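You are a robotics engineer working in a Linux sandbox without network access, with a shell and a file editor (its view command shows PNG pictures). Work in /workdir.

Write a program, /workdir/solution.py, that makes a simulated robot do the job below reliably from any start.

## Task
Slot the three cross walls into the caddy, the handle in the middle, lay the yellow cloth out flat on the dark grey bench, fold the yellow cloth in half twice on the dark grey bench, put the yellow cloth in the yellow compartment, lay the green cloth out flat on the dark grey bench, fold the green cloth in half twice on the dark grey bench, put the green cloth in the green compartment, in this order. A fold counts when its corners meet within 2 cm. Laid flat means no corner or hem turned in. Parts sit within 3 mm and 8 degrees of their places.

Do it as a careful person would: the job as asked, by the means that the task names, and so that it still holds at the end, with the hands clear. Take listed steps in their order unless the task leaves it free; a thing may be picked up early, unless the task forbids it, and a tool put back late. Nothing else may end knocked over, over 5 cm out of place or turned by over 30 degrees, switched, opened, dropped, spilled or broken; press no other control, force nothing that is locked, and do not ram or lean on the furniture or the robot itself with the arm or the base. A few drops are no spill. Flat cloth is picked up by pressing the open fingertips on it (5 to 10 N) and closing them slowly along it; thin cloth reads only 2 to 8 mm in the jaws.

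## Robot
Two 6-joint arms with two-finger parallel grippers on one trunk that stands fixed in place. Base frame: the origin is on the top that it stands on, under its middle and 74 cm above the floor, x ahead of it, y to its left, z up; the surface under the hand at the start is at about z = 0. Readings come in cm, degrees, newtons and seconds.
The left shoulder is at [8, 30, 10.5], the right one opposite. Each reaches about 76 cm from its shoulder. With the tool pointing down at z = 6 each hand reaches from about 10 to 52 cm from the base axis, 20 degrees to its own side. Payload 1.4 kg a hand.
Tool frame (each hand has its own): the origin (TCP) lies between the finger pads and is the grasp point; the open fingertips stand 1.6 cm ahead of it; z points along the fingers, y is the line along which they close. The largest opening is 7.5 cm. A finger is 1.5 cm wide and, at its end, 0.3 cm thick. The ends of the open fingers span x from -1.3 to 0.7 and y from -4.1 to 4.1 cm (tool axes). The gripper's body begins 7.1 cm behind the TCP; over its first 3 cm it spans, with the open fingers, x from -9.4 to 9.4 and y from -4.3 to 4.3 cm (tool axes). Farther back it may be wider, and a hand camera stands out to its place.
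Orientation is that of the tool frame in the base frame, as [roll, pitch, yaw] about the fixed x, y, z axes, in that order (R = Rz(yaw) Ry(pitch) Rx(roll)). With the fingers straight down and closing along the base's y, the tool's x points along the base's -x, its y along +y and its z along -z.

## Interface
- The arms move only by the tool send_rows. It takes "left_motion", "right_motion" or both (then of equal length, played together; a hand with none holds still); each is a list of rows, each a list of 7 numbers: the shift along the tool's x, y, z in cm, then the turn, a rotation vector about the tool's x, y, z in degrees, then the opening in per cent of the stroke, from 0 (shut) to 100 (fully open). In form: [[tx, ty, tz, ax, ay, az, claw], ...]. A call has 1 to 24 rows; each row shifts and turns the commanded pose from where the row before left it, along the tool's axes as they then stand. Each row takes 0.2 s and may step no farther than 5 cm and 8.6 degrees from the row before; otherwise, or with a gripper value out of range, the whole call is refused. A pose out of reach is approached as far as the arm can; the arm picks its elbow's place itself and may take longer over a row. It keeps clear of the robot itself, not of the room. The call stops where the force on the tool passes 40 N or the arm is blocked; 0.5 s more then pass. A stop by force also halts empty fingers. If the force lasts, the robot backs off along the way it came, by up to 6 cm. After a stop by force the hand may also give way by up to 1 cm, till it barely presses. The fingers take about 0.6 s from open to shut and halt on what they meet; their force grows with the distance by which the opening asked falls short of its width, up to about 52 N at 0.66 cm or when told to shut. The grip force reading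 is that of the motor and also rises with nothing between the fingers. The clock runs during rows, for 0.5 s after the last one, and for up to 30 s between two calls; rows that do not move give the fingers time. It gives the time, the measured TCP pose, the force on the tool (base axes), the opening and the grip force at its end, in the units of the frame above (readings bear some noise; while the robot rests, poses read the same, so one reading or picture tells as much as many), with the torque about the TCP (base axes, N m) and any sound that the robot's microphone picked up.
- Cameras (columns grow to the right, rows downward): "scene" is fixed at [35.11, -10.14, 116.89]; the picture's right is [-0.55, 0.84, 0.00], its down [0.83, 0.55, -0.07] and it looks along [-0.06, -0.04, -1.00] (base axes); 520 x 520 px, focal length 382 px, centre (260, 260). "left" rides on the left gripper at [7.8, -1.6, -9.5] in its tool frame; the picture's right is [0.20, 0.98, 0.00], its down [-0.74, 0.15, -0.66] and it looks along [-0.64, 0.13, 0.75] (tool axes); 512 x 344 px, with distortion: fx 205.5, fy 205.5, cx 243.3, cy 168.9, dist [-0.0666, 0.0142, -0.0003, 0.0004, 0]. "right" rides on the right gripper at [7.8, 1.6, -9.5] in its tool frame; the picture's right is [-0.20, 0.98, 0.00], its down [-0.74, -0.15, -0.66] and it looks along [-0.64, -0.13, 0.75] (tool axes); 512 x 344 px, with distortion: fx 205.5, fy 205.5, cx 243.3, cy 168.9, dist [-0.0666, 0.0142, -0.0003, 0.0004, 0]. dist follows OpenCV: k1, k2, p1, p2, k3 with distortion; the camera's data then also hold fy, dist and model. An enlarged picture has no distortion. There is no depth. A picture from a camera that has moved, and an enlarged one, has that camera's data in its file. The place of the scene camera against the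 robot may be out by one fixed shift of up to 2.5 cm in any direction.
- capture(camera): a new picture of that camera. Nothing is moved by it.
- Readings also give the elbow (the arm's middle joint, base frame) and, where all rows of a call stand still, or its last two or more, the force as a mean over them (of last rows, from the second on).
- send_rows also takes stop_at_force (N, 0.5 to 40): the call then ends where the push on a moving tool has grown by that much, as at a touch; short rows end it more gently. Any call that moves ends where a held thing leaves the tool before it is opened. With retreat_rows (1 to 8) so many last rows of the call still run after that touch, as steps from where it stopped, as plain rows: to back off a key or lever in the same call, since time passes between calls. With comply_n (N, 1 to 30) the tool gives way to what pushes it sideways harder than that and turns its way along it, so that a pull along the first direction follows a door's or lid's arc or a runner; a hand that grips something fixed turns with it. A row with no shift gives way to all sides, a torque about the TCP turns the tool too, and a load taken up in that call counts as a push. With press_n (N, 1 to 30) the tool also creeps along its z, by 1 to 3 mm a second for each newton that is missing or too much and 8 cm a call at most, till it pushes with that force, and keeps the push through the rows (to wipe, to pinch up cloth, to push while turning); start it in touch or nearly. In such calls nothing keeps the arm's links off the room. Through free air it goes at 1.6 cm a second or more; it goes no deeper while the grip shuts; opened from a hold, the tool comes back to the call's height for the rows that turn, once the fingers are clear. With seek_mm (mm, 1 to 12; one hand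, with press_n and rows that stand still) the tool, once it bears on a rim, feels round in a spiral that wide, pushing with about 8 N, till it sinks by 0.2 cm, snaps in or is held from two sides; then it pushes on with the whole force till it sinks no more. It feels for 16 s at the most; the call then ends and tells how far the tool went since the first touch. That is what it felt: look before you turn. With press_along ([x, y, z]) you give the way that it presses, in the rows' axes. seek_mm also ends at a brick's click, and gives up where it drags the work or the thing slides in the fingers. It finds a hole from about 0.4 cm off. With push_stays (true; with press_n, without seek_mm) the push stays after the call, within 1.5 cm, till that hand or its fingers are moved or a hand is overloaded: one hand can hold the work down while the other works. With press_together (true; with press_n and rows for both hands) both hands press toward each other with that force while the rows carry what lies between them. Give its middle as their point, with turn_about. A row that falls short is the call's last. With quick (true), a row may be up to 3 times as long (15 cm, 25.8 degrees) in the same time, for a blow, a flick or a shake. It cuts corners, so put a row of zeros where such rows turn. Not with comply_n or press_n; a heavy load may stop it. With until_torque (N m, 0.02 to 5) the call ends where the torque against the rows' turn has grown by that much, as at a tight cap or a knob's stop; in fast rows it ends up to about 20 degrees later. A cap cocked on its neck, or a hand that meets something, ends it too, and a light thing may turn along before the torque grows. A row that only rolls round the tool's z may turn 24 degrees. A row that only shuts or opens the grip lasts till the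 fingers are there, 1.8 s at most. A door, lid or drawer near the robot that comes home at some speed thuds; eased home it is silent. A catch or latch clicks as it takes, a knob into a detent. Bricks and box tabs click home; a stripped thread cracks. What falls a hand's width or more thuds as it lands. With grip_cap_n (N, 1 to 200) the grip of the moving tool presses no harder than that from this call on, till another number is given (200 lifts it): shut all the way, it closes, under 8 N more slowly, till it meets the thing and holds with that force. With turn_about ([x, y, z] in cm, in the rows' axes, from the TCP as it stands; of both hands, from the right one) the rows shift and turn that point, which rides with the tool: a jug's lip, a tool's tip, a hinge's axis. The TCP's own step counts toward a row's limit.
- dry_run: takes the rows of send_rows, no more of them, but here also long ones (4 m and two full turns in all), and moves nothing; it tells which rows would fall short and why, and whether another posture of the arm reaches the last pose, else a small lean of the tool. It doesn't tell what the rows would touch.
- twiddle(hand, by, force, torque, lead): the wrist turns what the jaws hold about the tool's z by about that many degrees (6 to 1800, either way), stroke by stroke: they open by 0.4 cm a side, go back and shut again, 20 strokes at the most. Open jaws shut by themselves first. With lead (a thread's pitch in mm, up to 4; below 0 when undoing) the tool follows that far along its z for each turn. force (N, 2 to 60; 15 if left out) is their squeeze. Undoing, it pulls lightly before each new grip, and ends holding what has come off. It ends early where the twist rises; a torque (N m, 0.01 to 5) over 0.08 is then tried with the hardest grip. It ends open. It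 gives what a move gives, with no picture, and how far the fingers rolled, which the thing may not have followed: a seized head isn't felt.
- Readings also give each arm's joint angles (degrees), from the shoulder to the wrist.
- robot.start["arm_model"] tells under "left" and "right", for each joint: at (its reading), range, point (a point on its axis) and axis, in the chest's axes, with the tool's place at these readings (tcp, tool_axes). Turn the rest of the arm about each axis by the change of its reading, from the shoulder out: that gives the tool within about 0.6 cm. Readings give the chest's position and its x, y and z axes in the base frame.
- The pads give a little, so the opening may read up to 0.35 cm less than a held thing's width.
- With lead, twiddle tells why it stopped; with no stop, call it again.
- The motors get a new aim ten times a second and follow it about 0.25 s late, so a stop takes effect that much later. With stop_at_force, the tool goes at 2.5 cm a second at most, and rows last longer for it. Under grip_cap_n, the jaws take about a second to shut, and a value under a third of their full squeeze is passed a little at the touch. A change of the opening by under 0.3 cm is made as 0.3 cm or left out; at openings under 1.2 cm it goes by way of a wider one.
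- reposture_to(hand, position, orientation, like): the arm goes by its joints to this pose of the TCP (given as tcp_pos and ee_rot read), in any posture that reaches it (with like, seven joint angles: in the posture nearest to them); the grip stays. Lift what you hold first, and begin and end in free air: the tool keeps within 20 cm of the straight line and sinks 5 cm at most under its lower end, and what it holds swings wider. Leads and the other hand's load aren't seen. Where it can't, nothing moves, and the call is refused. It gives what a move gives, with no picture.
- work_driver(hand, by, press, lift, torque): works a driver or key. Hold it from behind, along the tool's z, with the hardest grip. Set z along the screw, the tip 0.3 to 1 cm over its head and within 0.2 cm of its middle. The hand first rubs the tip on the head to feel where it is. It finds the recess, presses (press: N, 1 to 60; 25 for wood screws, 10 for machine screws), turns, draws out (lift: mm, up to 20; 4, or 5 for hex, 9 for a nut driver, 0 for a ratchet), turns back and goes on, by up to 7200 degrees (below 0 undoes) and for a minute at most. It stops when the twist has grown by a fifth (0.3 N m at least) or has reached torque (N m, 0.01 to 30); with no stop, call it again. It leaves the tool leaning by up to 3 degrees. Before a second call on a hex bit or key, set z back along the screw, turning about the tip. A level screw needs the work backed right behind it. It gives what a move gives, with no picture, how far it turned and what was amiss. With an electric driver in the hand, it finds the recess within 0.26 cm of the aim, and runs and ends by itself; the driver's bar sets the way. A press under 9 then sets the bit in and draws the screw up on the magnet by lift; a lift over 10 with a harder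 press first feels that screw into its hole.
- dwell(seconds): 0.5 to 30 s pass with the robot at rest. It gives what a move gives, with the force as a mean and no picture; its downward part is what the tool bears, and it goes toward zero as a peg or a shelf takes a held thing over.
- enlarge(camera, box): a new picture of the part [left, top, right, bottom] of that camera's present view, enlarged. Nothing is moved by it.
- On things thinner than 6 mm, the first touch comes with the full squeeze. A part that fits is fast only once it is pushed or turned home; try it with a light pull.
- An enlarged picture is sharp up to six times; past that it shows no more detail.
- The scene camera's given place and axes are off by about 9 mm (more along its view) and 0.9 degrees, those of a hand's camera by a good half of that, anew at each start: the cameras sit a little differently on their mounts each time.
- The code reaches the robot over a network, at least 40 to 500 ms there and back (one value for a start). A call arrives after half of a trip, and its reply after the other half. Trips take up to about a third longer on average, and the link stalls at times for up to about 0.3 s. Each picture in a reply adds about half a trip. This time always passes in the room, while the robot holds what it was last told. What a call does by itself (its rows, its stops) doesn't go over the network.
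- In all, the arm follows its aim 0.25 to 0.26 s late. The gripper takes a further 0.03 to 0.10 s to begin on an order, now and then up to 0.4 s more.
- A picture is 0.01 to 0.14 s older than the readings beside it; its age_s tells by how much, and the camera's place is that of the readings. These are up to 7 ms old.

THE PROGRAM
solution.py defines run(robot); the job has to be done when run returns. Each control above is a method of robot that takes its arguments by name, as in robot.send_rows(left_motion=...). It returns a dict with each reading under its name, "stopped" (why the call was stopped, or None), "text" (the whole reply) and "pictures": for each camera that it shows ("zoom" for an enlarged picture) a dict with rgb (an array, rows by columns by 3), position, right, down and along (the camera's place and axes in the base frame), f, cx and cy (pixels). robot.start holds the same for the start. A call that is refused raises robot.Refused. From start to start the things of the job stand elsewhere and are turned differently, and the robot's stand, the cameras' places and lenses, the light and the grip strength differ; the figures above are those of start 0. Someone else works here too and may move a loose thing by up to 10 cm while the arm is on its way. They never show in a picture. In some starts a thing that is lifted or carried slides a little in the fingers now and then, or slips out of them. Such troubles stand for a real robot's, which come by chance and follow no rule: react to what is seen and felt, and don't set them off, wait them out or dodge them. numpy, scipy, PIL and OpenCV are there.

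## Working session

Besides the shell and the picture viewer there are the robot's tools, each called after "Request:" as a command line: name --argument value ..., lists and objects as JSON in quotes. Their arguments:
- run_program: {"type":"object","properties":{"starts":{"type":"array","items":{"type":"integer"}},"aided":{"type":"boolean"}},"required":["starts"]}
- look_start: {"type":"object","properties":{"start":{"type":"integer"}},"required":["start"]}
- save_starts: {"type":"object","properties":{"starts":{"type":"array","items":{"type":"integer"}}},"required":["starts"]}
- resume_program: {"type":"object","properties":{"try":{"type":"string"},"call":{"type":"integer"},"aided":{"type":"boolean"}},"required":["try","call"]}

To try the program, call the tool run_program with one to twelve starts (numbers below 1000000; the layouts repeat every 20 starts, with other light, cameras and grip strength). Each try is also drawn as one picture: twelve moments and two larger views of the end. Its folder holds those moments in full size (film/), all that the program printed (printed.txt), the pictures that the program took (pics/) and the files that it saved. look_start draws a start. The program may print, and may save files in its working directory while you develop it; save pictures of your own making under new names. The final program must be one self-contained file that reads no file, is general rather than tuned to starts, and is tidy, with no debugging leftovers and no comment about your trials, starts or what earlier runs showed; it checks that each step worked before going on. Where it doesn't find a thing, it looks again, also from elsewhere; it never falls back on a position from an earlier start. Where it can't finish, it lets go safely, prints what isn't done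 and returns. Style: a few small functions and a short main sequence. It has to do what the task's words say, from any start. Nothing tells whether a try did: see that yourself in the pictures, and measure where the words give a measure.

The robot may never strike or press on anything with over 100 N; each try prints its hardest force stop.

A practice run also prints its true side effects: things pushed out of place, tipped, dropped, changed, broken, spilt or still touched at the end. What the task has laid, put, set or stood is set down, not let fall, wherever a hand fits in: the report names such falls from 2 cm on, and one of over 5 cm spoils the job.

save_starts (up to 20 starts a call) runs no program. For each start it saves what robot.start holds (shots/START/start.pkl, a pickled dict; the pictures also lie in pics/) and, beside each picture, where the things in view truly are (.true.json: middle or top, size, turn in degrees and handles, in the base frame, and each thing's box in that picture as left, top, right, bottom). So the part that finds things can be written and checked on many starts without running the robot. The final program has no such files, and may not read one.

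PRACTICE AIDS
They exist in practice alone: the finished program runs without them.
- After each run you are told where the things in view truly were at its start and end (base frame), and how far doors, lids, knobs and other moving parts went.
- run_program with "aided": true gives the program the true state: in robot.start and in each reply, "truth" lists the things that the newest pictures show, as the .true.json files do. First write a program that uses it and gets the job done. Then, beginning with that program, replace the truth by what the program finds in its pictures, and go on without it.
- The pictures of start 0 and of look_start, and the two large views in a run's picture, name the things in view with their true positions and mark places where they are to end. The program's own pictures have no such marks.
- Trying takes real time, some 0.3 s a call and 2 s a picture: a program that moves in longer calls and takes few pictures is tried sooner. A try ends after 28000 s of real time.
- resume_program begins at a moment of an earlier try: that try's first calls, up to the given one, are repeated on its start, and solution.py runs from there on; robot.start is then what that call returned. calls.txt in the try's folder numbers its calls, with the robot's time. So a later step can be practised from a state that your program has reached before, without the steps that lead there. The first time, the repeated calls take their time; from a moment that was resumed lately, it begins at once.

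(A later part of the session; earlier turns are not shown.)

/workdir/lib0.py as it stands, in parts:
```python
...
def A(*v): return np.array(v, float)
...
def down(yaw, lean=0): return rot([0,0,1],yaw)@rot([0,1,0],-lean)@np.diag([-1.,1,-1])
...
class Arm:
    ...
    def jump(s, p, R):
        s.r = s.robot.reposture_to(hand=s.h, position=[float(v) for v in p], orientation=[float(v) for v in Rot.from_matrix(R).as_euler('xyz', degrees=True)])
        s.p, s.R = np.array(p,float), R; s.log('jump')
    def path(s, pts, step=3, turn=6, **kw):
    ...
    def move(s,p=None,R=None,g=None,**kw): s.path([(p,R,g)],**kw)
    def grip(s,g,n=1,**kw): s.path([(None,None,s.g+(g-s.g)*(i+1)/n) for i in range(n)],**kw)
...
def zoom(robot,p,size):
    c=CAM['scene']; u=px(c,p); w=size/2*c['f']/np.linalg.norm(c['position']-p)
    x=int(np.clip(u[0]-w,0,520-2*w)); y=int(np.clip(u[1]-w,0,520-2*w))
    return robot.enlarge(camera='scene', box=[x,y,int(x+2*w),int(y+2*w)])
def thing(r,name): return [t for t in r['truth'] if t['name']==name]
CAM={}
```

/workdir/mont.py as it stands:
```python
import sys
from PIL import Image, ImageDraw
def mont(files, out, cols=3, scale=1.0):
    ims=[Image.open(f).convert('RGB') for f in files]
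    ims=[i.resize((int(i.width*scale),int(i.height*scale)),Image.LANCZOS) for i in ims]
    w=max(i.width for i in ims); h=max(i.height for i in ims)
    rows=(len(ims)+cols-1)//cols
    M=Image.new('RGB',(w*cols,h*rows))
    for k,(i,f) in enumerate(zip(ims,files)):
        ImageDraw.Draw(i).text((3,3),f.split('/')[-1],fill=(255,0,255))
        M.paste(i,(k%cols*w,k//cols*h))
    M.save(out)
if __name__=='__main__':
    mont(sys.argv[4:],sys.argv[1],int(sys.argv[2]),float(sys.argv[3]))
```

View /workdir/v/a.png

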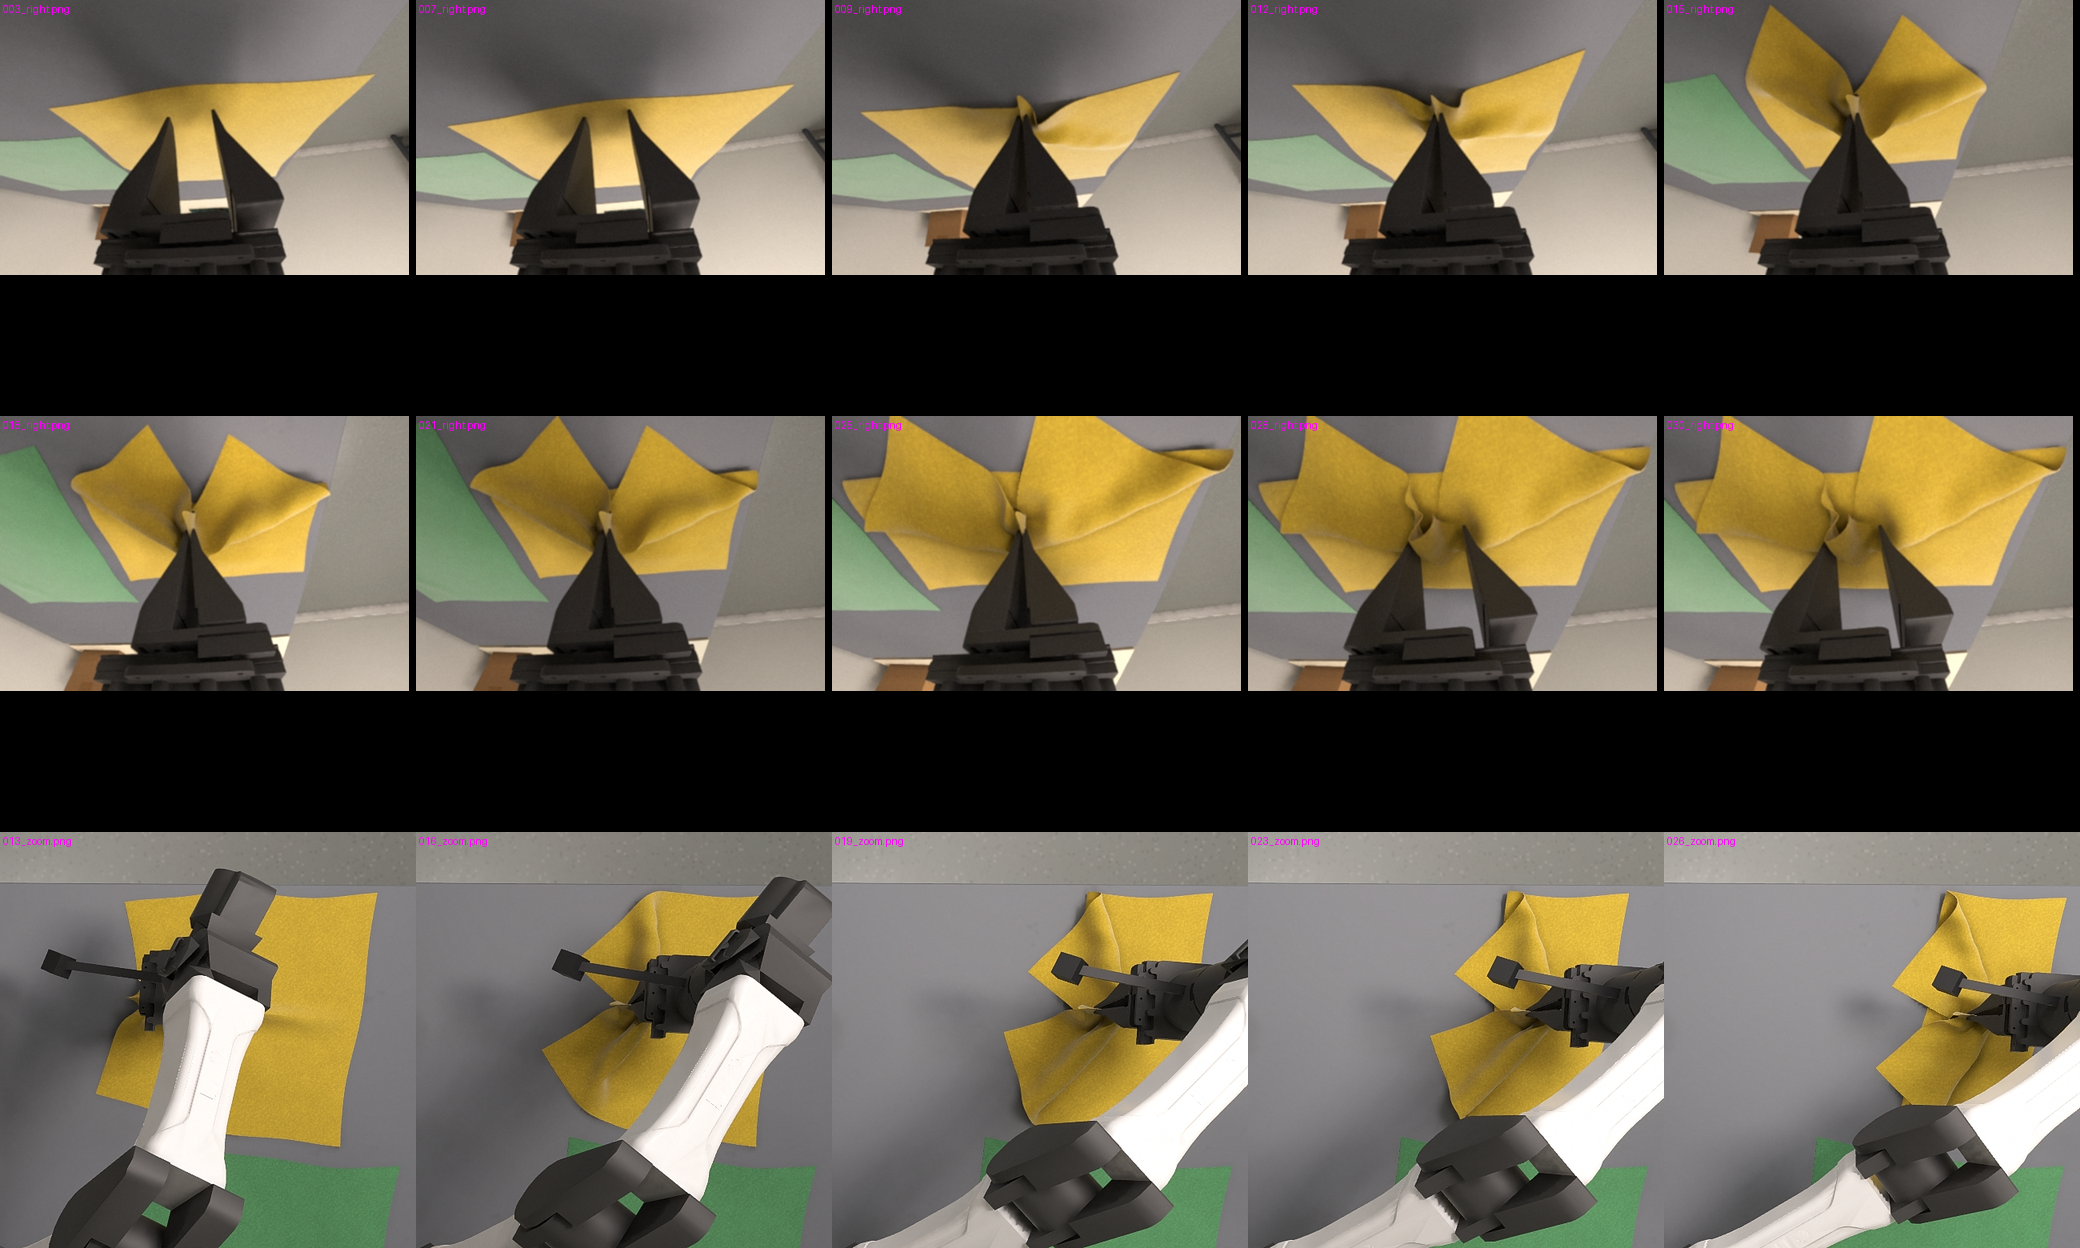

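View /workdir/runs/004_start2/film.png

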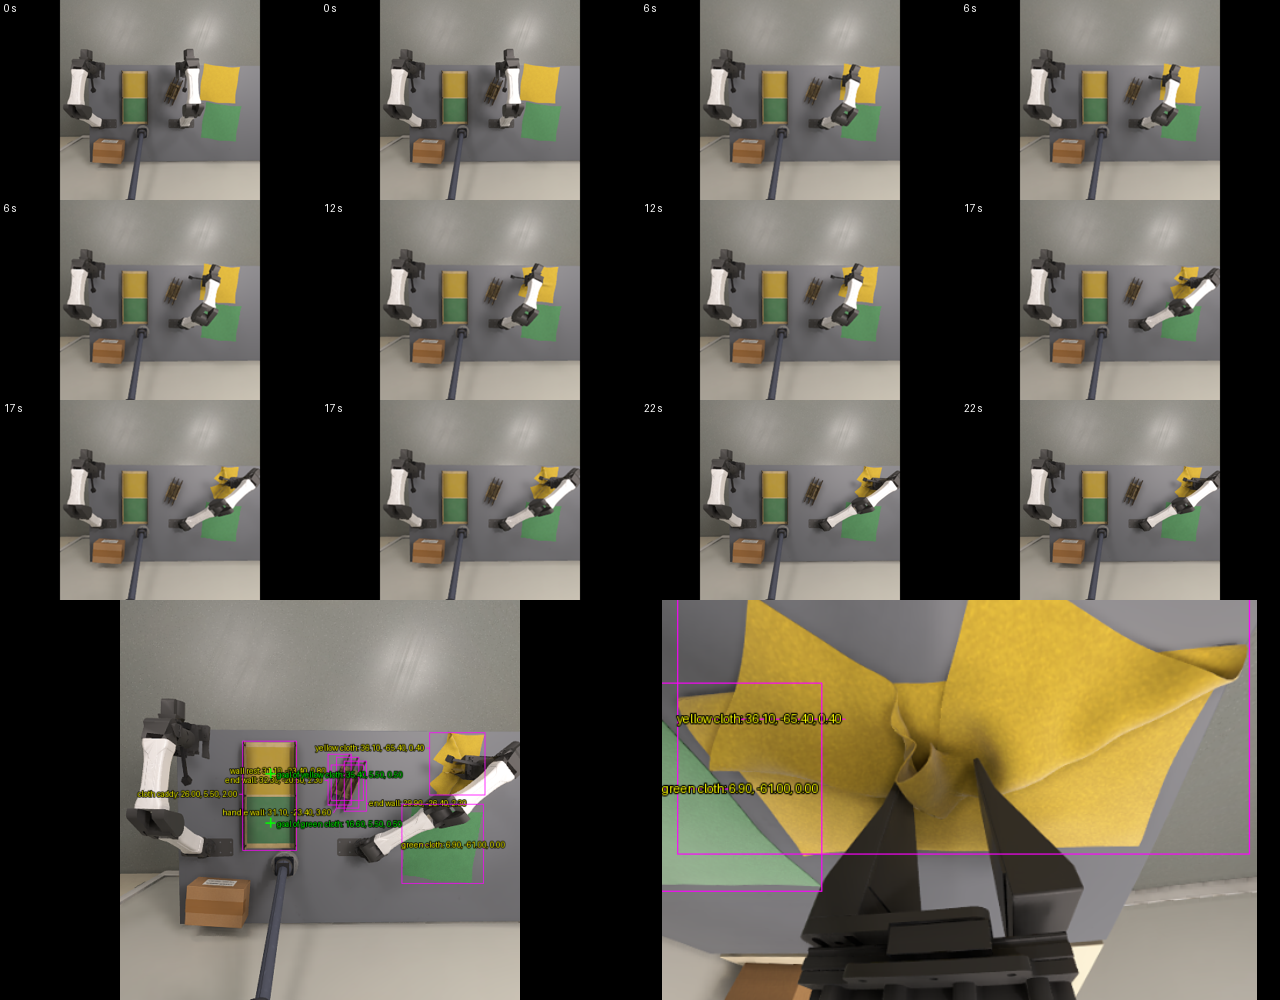

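```bash
cd /workdir; grep -o "stop=stopped.*" runs/004_start2/printed.txt | head -1; cat > e2.py <<'EOF'
LOG=[]
def run(robot):
    CAM['scene']=robot.start['pictures']['scene']
    a=Arm(robot,'right'); l=Arm(robot,'left')
    def rec(a,tag): LOG.append((tag,a.h,a.p.copy(),a.R.copy(),{k:v for k,v in a.r.items() if k not in('pictures','truth')}))
    def wait(a,tag=''): a.path([(None,None,None)]*3); rec(a,tag)
    H=thing(robot.start,'handle wall')[0]; E=thing(robot.start,'end wall')
    yaw=H['yaw']-180
    l.jump(A(31,24,9),down(-90,25)); wait(l)
    robot.capture(camera='left')
    robot.enlarge(camera='left', box=[170,60,330,170])
    l.move(A(31,22,6),down(-90,35)); wait(l)
    robot.capture(camera='left')
    l.move(A(31,22,14),down(-90,25))
    l.move(A(36,12,14),down(-50,25)); wait(l)
    robot.capture(camera='left')
    c=np.array(H['centre']); R=down(yaw)
    a.jump(A(c[0],c[1],12),R); wait(a)
    a.move(g=40); wait(a)
    robot.capture(camera='right')
    a.move(A(c[0],c[1],6.0),step=1); wait(a)
    robot.capture(camera='right')
    a.grip(0,n=3); wait(a)
    robot.capture(camera='right')
    a.move(A(c[0],c[1],14),step=1); wait(a)
    z=robot.capture(camera='right'); print(thing(z,'handle wall'),thing(z,'wall rest'))
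    a.move(A(28,-4,14),down(0)); wait(a)
    l.move(A(28,10,18),down(-90,45)); wait(l)
    z=robot.capture(camera='left'); print(thing(z,'handle wall'))
    robot.enlarge(camera='left', box=[130,20,370,180])
    l.move(A(28,20,16),down(-90,25)); l.move(A(22,22,14),down(-60,15)); wait(l)
    a.move(A(31,5.5,11),down(90,0)); wait(a)
    z=robot.capture(camera='right'); print(thing(z,'handle wall'))
    robot.capture(camera='left')
    zoom(robot,A(31,5.5,3),28)
    a.move(A(31,5.5,9.7),step=.5); wait(a)
    z=robot.capture(camera='right'); print(thing(z,'handle wall'))
    robot.capture(camera='left')
    zoom(robot,A(31,5.5,3),28)
    # stiffness
    l.move(A(30,28,14),down(0,0))
    for p,R in ((A(30,28,4),down(0,0)),(A(45,25,4),down(0,15)),(A(20,25,4),down(-60,0))):
        l.move(p+A(0,0,3),R); wait(l,'free')
        for z in (3,2,1,0,-1,0,1,2,3):
            l.move(A(p[0],p[1],z),step=.5); wait(l,'press')
        l.move(p+A(0,0,3),R)
    pickle.dump(LOG,open('log.pkl','wb'))
EOF
cat lib0.py e2.py > solution.py
```

```text
stop=stopped in row 6 (right hand): the force on the tool changed by as much as was asked; the commanded pose now lies on the row's line, as far along as the tool got ["stopped in row 6 (right hand): the force on the tool changed by as much as was asked; the commanded pose now lies on the row's line, as far along as the tool got"]
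```

Request:
run_program --starts '[0]' --aided true

```text
start 0: the program ran to its end; ended at 126 s after 108 calls; force stops 0; side effects: caddy divider is still touched; picture: runs/005_start0/film.png
truly, at the start (base frame, cm): end wall middle [27.3, -18.4, 2.3], turned 165.0 degrees; handle wall middle [28.1, -15.3, 3.6], turned 165.0 degrees; end wall middle [28.9, -12.2, 2.3], turned 165.0 degrees; yellow cloth middle [43.2, -65.6, 0.0], its own corners [[59.5, -76.8, -2.7], [54.6, -49.3, 0.1], [26.7, -54.8, 0.1], [32.8, -82.3, 0.3]], 100% lying open; dark grey bench top [18.5, -29.0, 0.0], turned 90.0 degrees; yellow compartment top [40.4, 5.5, 0.5], turned 90.0 degrees; green cloth middle [15.8, -65.2, 0.1], its own corners [[25.3, -83.5, 0.1], [33.9, -56.8, 0.1], [7.1, -47.6, 0.1], [-1.6, -74.4, 0.1]], 100% lying open; green compartment top [21.6, 5.5, 0.5], turned 90.0 degrees; wall rest middle [28.1, -15.3, 0.8], turned 75.0 degrees; cloth caddy middle [31.0, 5.5, 2.0], turned 90.0 degrees
truly, at the end (base frame, cm): end wall middle [27.4, -18.2, 2.3], turned 167.0 degrees; handle wall middle [29.5, 1.1, 7.9], turned -132.0 degrees; end wall middle [28.9, -12.0, 2.3], turned 167.0 degrees; yellow cloth middle [43.2, -65.6, 0.0], its own corners [[59.5, -76.8, -2.7], [54.6, -49.3, 0.1], [26.7, -54.8, 0.1], [32.8, -82.3, 0.3]], 100% lying open; dark grey bench top [18.5, -29.0, 0.0], turned 90.0 degrees; yellow compartment top [40.4, 5.5, 0.5], turned 90.0 degrees; green cloth middle [15.8, -65.2, 0.1], its own corners [[25.3, -83.5, 0.1], [33.9, -56.8, 0.1], [7.1, -47.6, 0.1], [-1.6, -74.4, 0.1]], 100% lying open; green compartment top [21.6, 5.5, 0.5], turned 90.0 degrees; cloth caddy middle [31.0, 5.5, 2.0], turned 90.0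 degrees; wall rest middle [28.2, -15.1, 0.8], turned 77.0 degrees; wipes carton middle [-8.0, 24.0, 5.5], turned 86.0 degrees
4.8 real=87 p=[20.13 25.1   3.59] dp=[0.13 0.1  0.59] dR=[ 0.17 -0.48  0.7 ] F=[0.1, -0.2, 2.1] w=7.5 gf=0.1 stop=None []
move t=106.0 real=88 p=[20.21 25.06  3.54] dp=[0.21 0.06 0.54] dR=[ 0.04 -0.67  0.7 ] F=[0.2, 0.0, 1.2] w=7.5 gf=0.1 stop=None []
move t=107.0 real=89 p=[20.15 25.06  2.56] dp=[0.15 0.06 0.56] dR=[ 0.17 -0.48  0.6 ] F=[0.0, 0.0, 1.2] w=7.5 gf=0.1 stop=None []
move t=108.3 real=89 p=[20.23 25.03  2.5 ] dp=[0.23 0.03 0.5 ] dR=[ 0.04 -0.67  0.6 ] F=[0.6, -0.1, 2.1] w=7.5 gf=0.1 stop=None []
move t=109.3 real=90 p=[20.   25.1   1.63] dp=[0.   0.1  0.63] dR=[ 0.32 -0.16  0.6 ] F=[1.5, -0.6, 5.4] w=7.5 gf=0.1 stop=None []
move t=110.6 real=91 p=[20.   25.09  1.63] dp=[0.   0.09 0.63] dR=[ 0.32 -0.16  0.6 ] F=[0.4, 1.6, 6.4] w=7.49 gf=0.0 stop=None []
move t=111.6 real=93 p=[20.   25.1   1.58] dp=[0.   0.1  1.58] dR=[ 0.32 -0.16  0.6 ] F=[0.0, 0.3, 18.5] w=7.48 gf=0.0 stop=None []
move t=112.8 real=94 p=[20.   25.1   1.58] dp=[0.   0.1  1.58] dR=[ 0.32 -0.16  0.6 ] F=[0.1, 0.3, 18.1] w=7.49 gf=0.1 stop=None []
move t=113.9 real=94 p=[19.82 25.22  1.37] dp=[-0.18  0.22  2.37] dR=[0.59 0.58 0.5 ] F=[1.7, 0.6, 26.8] w=7.48 gf=0.1 stop=None []
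move t=115.1 real=95 p=[19.83 25.21  1.36] dp=[-0.17  0.21  2.36] dR=[0.59 0.58 0.4 ] F=[1.2, 1.2, 27.1] w=7.48 gf=0.1 stop=None []
move t=116.2 real=96 p=[20.02 25.12  1.57] dp=[0.02 0.12 1.57] dR=[ 0.27 -0.07  0.4 ] F=[-0.8, 1.0, 20.5] w=7.48 gf=0.0 stop=None []
move t=117.4 real=97 p=[20.02 25.12  1.57] dp=[0.02 0.12 1.57] dR=[ 0.27 -0.07  0.4 ] F=[0.3, 0.2, 19.4] w=7.49 gf=0.1 stop=None []
move t=118.5 real=98 p=[20.03 25.13  1.62] dp=[0.03 0.13 0.62] dR=[ 0.27 -0.07  0.4 ] F=[1.3, -0.4, 10.5] w=7.49 gf=0.1 stop=None []
move t=119.9 real=100 p=[20.03 25.13  1.62] dp=[0.03 0.13 0.62] dR=[ 0.27 -0.07  0.4 ] F=[1.1, -0.4, 7.7] w=7.49 gf=0.0 stop=None []
move t=120.9 real=102 p=[19.99 25.15  1.68] dp=[-0.01  0.15 -0.32] dR=[0.31 0.06 0.3 ] F=[0.4, 0.8, -0.4] w=7.49 gf=0.1 stop=None []
move t=122.2 real=103 p=[19.98 25.15  1.69] dp=[-0.02  0.15 -0.31] dR=[0.31 0.06 0.3 ] F=[1.3, -0.6, -0.4] w=7.5 gf=0.0 stop=None []
move t=123.4 real=104 p=[19.72 25.3   2.35] dp=[-0.28  0.3  -0.65] dR=[0.71 0.76 0.3 ] F=[-0.5, 0.7, -2.5] w=7.5 gf=0.0 stop=None []
move t=124.7 real=105 p=[19.65 25.32  2.42] dp=[-0.35  0.32 -0.58] dR=[0.71 0.76 0.3 ] F=[0.0, 0.7, -1.1] w=7.5 gf=0.0 stop=None []
move t=125.7 real=106 p=[20.27 25.03  6.35] dp=[ 0.27  0.03 -0.65] dR=[-0.06 -0.5   0.3 ] F=[0.1, 0.2, -1.9] w=7.5 gf=0.1 stop=None []
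```

```bash
cd /workdir; R=runs/005_start0; grep -v "^{" $R/printed.txt | cut -c1-250 | sed 's/real=[0-9]* //; s/stop=None//' | head -36 | awk 'NR%2==0 || /centre/ || /reach/'; ls $R/pics/*.png | wc -l;  python3 mont.py v/a.png 4 1.0 $(ls $R/pics/*.png | tail -n +4)
```

```text
move t=2.6 p=[31.04 24.49  8.87] dp=[ 0.04  0.49 -0.13] dR=[1.29 1.11 1.01] F=[3.1, 0.6, 1.8] w=7.5 gf=0.0  []
move t=5.4 p=[31.1  22.12  6.51] dp=[0.1  0.12 0.51] dR=[ 1.2  -0.5   0.04] F=[-0.1, -0.9, 1.2] w=7.5 gf=0.2  []
move t=8.9 p=[35.05 12.48 13.71] dp=[-0.95  0.48 -0.29] dR=[ 0.18  1.2  -2.27] F=[-1.9, 2.2, -2.1] w=7.5 gf=0.0  []
jump t=11.6 p=[ 27.65 -15.55  12.37] dp=[-0.45 -0.25  0.37] dR=[0.19 1.29 4.2 ] F=[1.9, 0.0, 1.9] w=7.5 gf=0.0  []
move t=14.3 p=[ 27.99 -15.16  12.14] dp=[-0.11  0.14  0.14] dR=[0.37 0.63 0.7 ] F=[1.9, 0.9, 2.0] w=3.02 gf=0.1  []
move t=17.6 p=[ 27.84 -15.2    6.69] dp=[-0.26  0.1   0.69] dR=[ 0.7  -0.08  0.7 ] F=[-0.1, 0.5, 1.4] w=3.02 gf=0.0  []
move t=20.5 p=[ 28.03 -15.09   6.59] dp=[-0.07  0.21  0.59] dR=[ 0.79 -0.52  0.7 ] F=[-1.2, 0.2, 1.4] w=0.42 gf=52.3  []
move t=24.2 p=[ 28.07 -15.11  13.07] dp=[-0.03  0.19 -0.93] dR=[0.06 1.02 0.8 ] F=[-0.3, -0.4, -2.3] w=0.42 gf=52.6  []
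[{'name': 'handle wall', 'centre': [28.0, -15.2, 10.1], 'size': [20.2, 0.5, 6.2], 'yaw': 167.0, 'tilt': 1, 'foot_top_z': [6.7, 13.4]}] [{'name': 'wall rest', 'centre': [28.2, -15.1, 0.8], 'size': [8.6, 11.2, 1.5], 'yaw': 77.0, 'tilt': 0, 'foot_top_z'
move t=28.3 p=[27.91 -4.1  14.19] dp=[-0.09 -0.1   0.19] dR=[ 0.7 -0.2  0.5] F=[-2.0, -3.1, -2.5] w=0.42 gf=52.2  []
move t=31.8 p=[28.65  9.81 18.02] dp=[ 0.65 -0.19  0.02] dR=[ 0.6  -1.    0.48] F=[1.0, -1.1, 1.4] w=7.5 gf=0.0  []
[{'name': 'handle wall', 'centre': [28.1, -4.1, 11.1], 'size': [20.2, 0.5, 6.2], 'yaw': -179.0, 'tilt': 1, 'foot_top_z': [7.9, 14.2]}]
move t=33.8 p=[27.81 19.26 15.61] dp=[-0.19 -0.74 -0.39] dR=[-1.81  0.8   0.51] F=[-1.8, -0.2, -2.5] w=7.5 gf=0.1  []
move t=36.9 p=[21.97 21.97 14.18] dp=[-0.03 -0.03  0.18] dR=[-0.43  0.75 -0.53] F=[2.0, 0.7, 1.1] w=7.5 gf=0.1  []
move t=39.3 p=[29.58  0.87 12.6 ] dp=[-1.42 -4.63  1.6 ] dR=[  1.33   0.02 -43.49] F=[-3.5, -5.9, -2.7] w=0.42 gf=52.1  ['right hand out of reach, approached as far as the arm can: row 9 (row 9: joint 4 at its end (1 is at the should
move t=40.5 p=[29.59  0.87 12.6 ] dp=[-1.41 -4.63  1.6 ] dR=[  1.33   0.02 -43.29] F=[-4.1, -4.6, -2.3] w=0.42 gf=52.1  []
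[{'name': 'handle wall', 'centre': [29.8, 1.0, 9.3], 'size': [20.2, 0.5, 6.2], 'yaw': -133.0, 'tilt': 2, 'foot_top_z': [6.0, 12.7]}]
move t=42.4 p=[29.53  0.85 11.57] dp=[-1.47 -4.65  1.87] dR=[  0.86   0.21 -43.2 ] F=[1.5, 0.5, 1.4] w=0.42 gf=51.8  []
[{'name': 'handle wall', 'centre': [29.8, 1.0, 8.3], 'size': [20.2, 0.5, 6.2], 'yaw': -133.0, 'tilt': 1, 'foot_top_z': [5.0, 11.5]}]
move t=48.5 p=[29.52 27.67  7.75] dp=[-0.48 -0.33  0.75] dR=[-0.8   0.51 -1.1 ] F=[0.5, -0.6, 1.7] w=7.5 gf=0.0  []
move t=52.0 p=[30.1  27.62  3.71] dp=[ 0.1  -0.38  0.71] dR=[-0.91 -0.59 -1.  ] F=[0.2, -0.1, 2.4] w=7.5 gf=0.1  []
19
```

View /workdir/v/a.png

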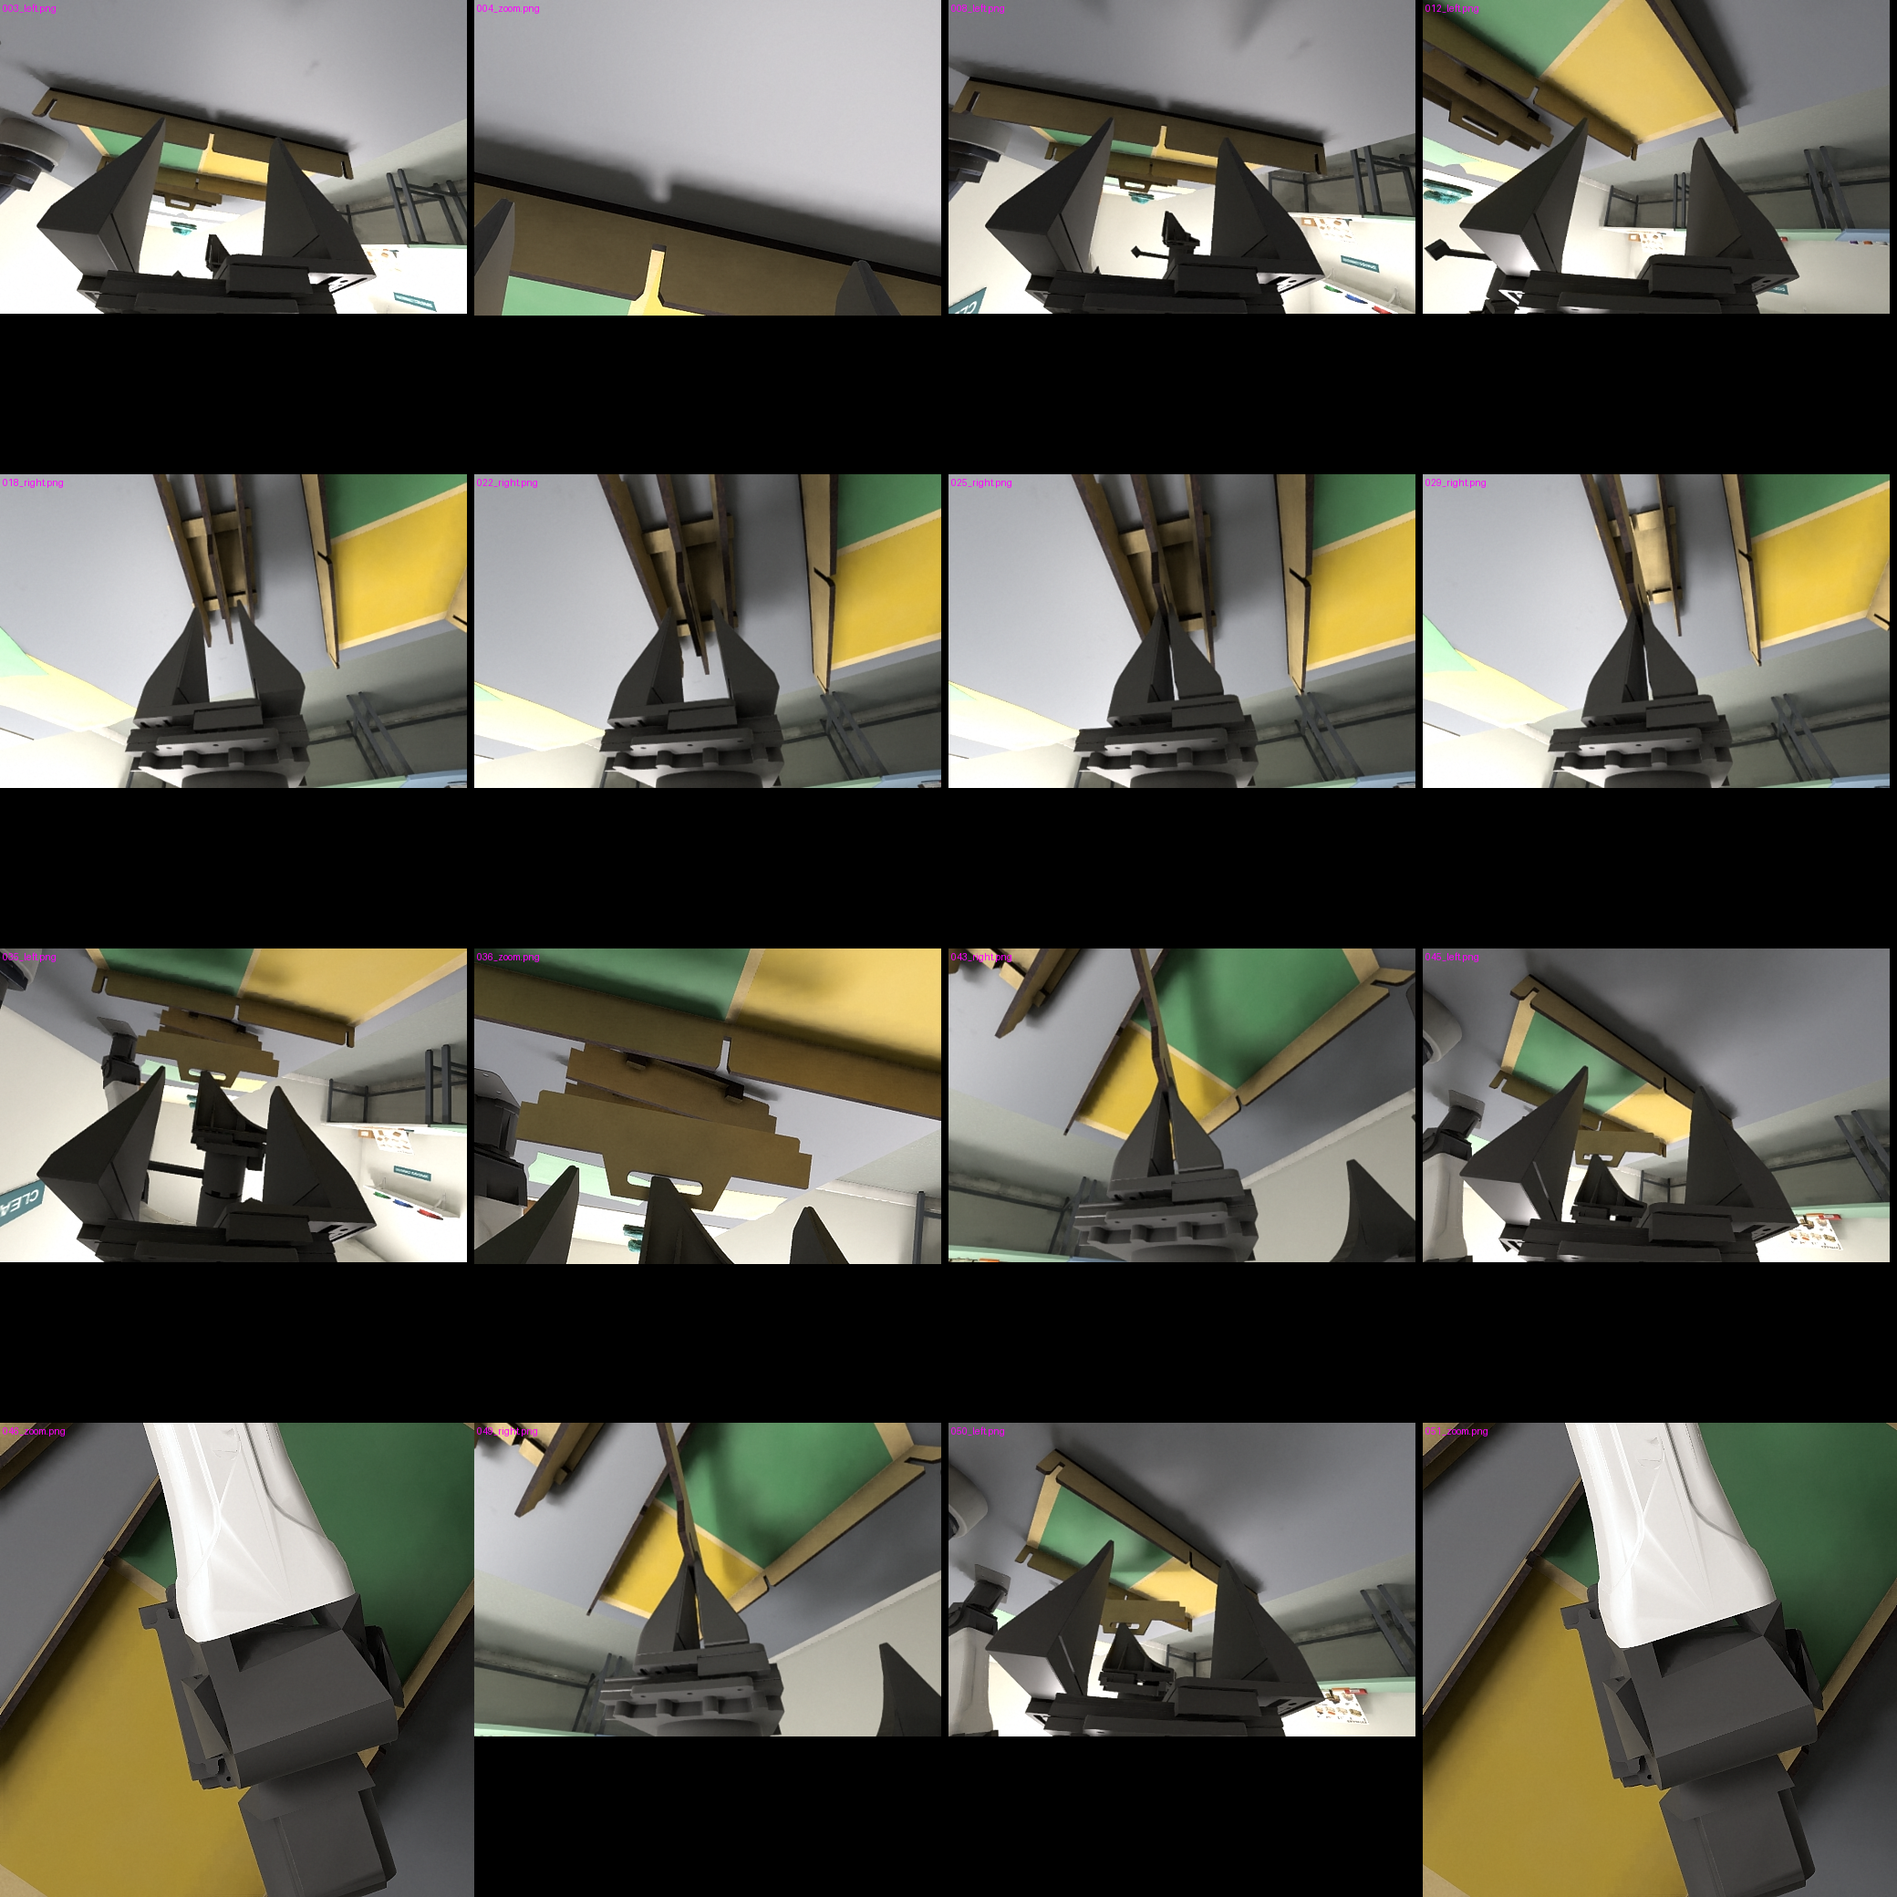

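```bash
cd /workdir; cat > dev.py <<'EOF'
import json, numpy as np, cv2, pickle
from PIL import Image
np.set_printoptions(precision=2, suppress=True, linewidth=200)
def load(f):
    c=json.load(open(f.replace('.png','.json')))
    c={k:(np.array(v) if isinstance(v,list) else v) for k,v in c.items()}
    c['rgb']=np.array(Image.open(f).convert('RGB')); return c
def proj(c,P):
    d=P-c['position']; z=d@c['along']; x=d@c['right']/z; y=d@c['down']/z
    if 'dist' in c:
        k1,k2,p1,p2,_=c['dist']; r=x*x+y*y; k=1+k1*r+k2*r*r
        x,y=x*k+2*p1*x*y+p2*(r+2*x*x), y*k+p1*(r+2*y*y)+2*p2*x*y
    return np.stack([c['cx']+c['f']*x,c['cy']+c['f']*y],-1)
def rect(c,o,u,v,w,h,s,grid=True):
    U,V=np.meshgrid(np.arange(w*s)/s,np.arange(h*s)/s)
    q=proj(c,np.array(o)+U[...,None]*np.array(u)+V[...,None]*np.array(v)).astype('f4')
    im=cv2.remap(c['rgb'],q[...,0],q[...,1],cv2.INTER_CUBIC)
    if grid:
        im[::s,::4]=(255,0,255); im[::4,::s]=(255,0,255)
    return im
EOF
python3 -c "
from dev import *
P='runs/005_start0/pics/'
a=rect(load(P+'036_zoom.png'),[16,-4.1,16],[1,0,0],[0,0,-1],24,10,60)
b=rect(load(P+'004_zoom.png'),[25,15.2,5],[1,0,0],[0,0,-1],12,6,120)
Image.fromarray(np.vstack([a,b])).save('v/a.png')
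"
```

```text
(no output)
```

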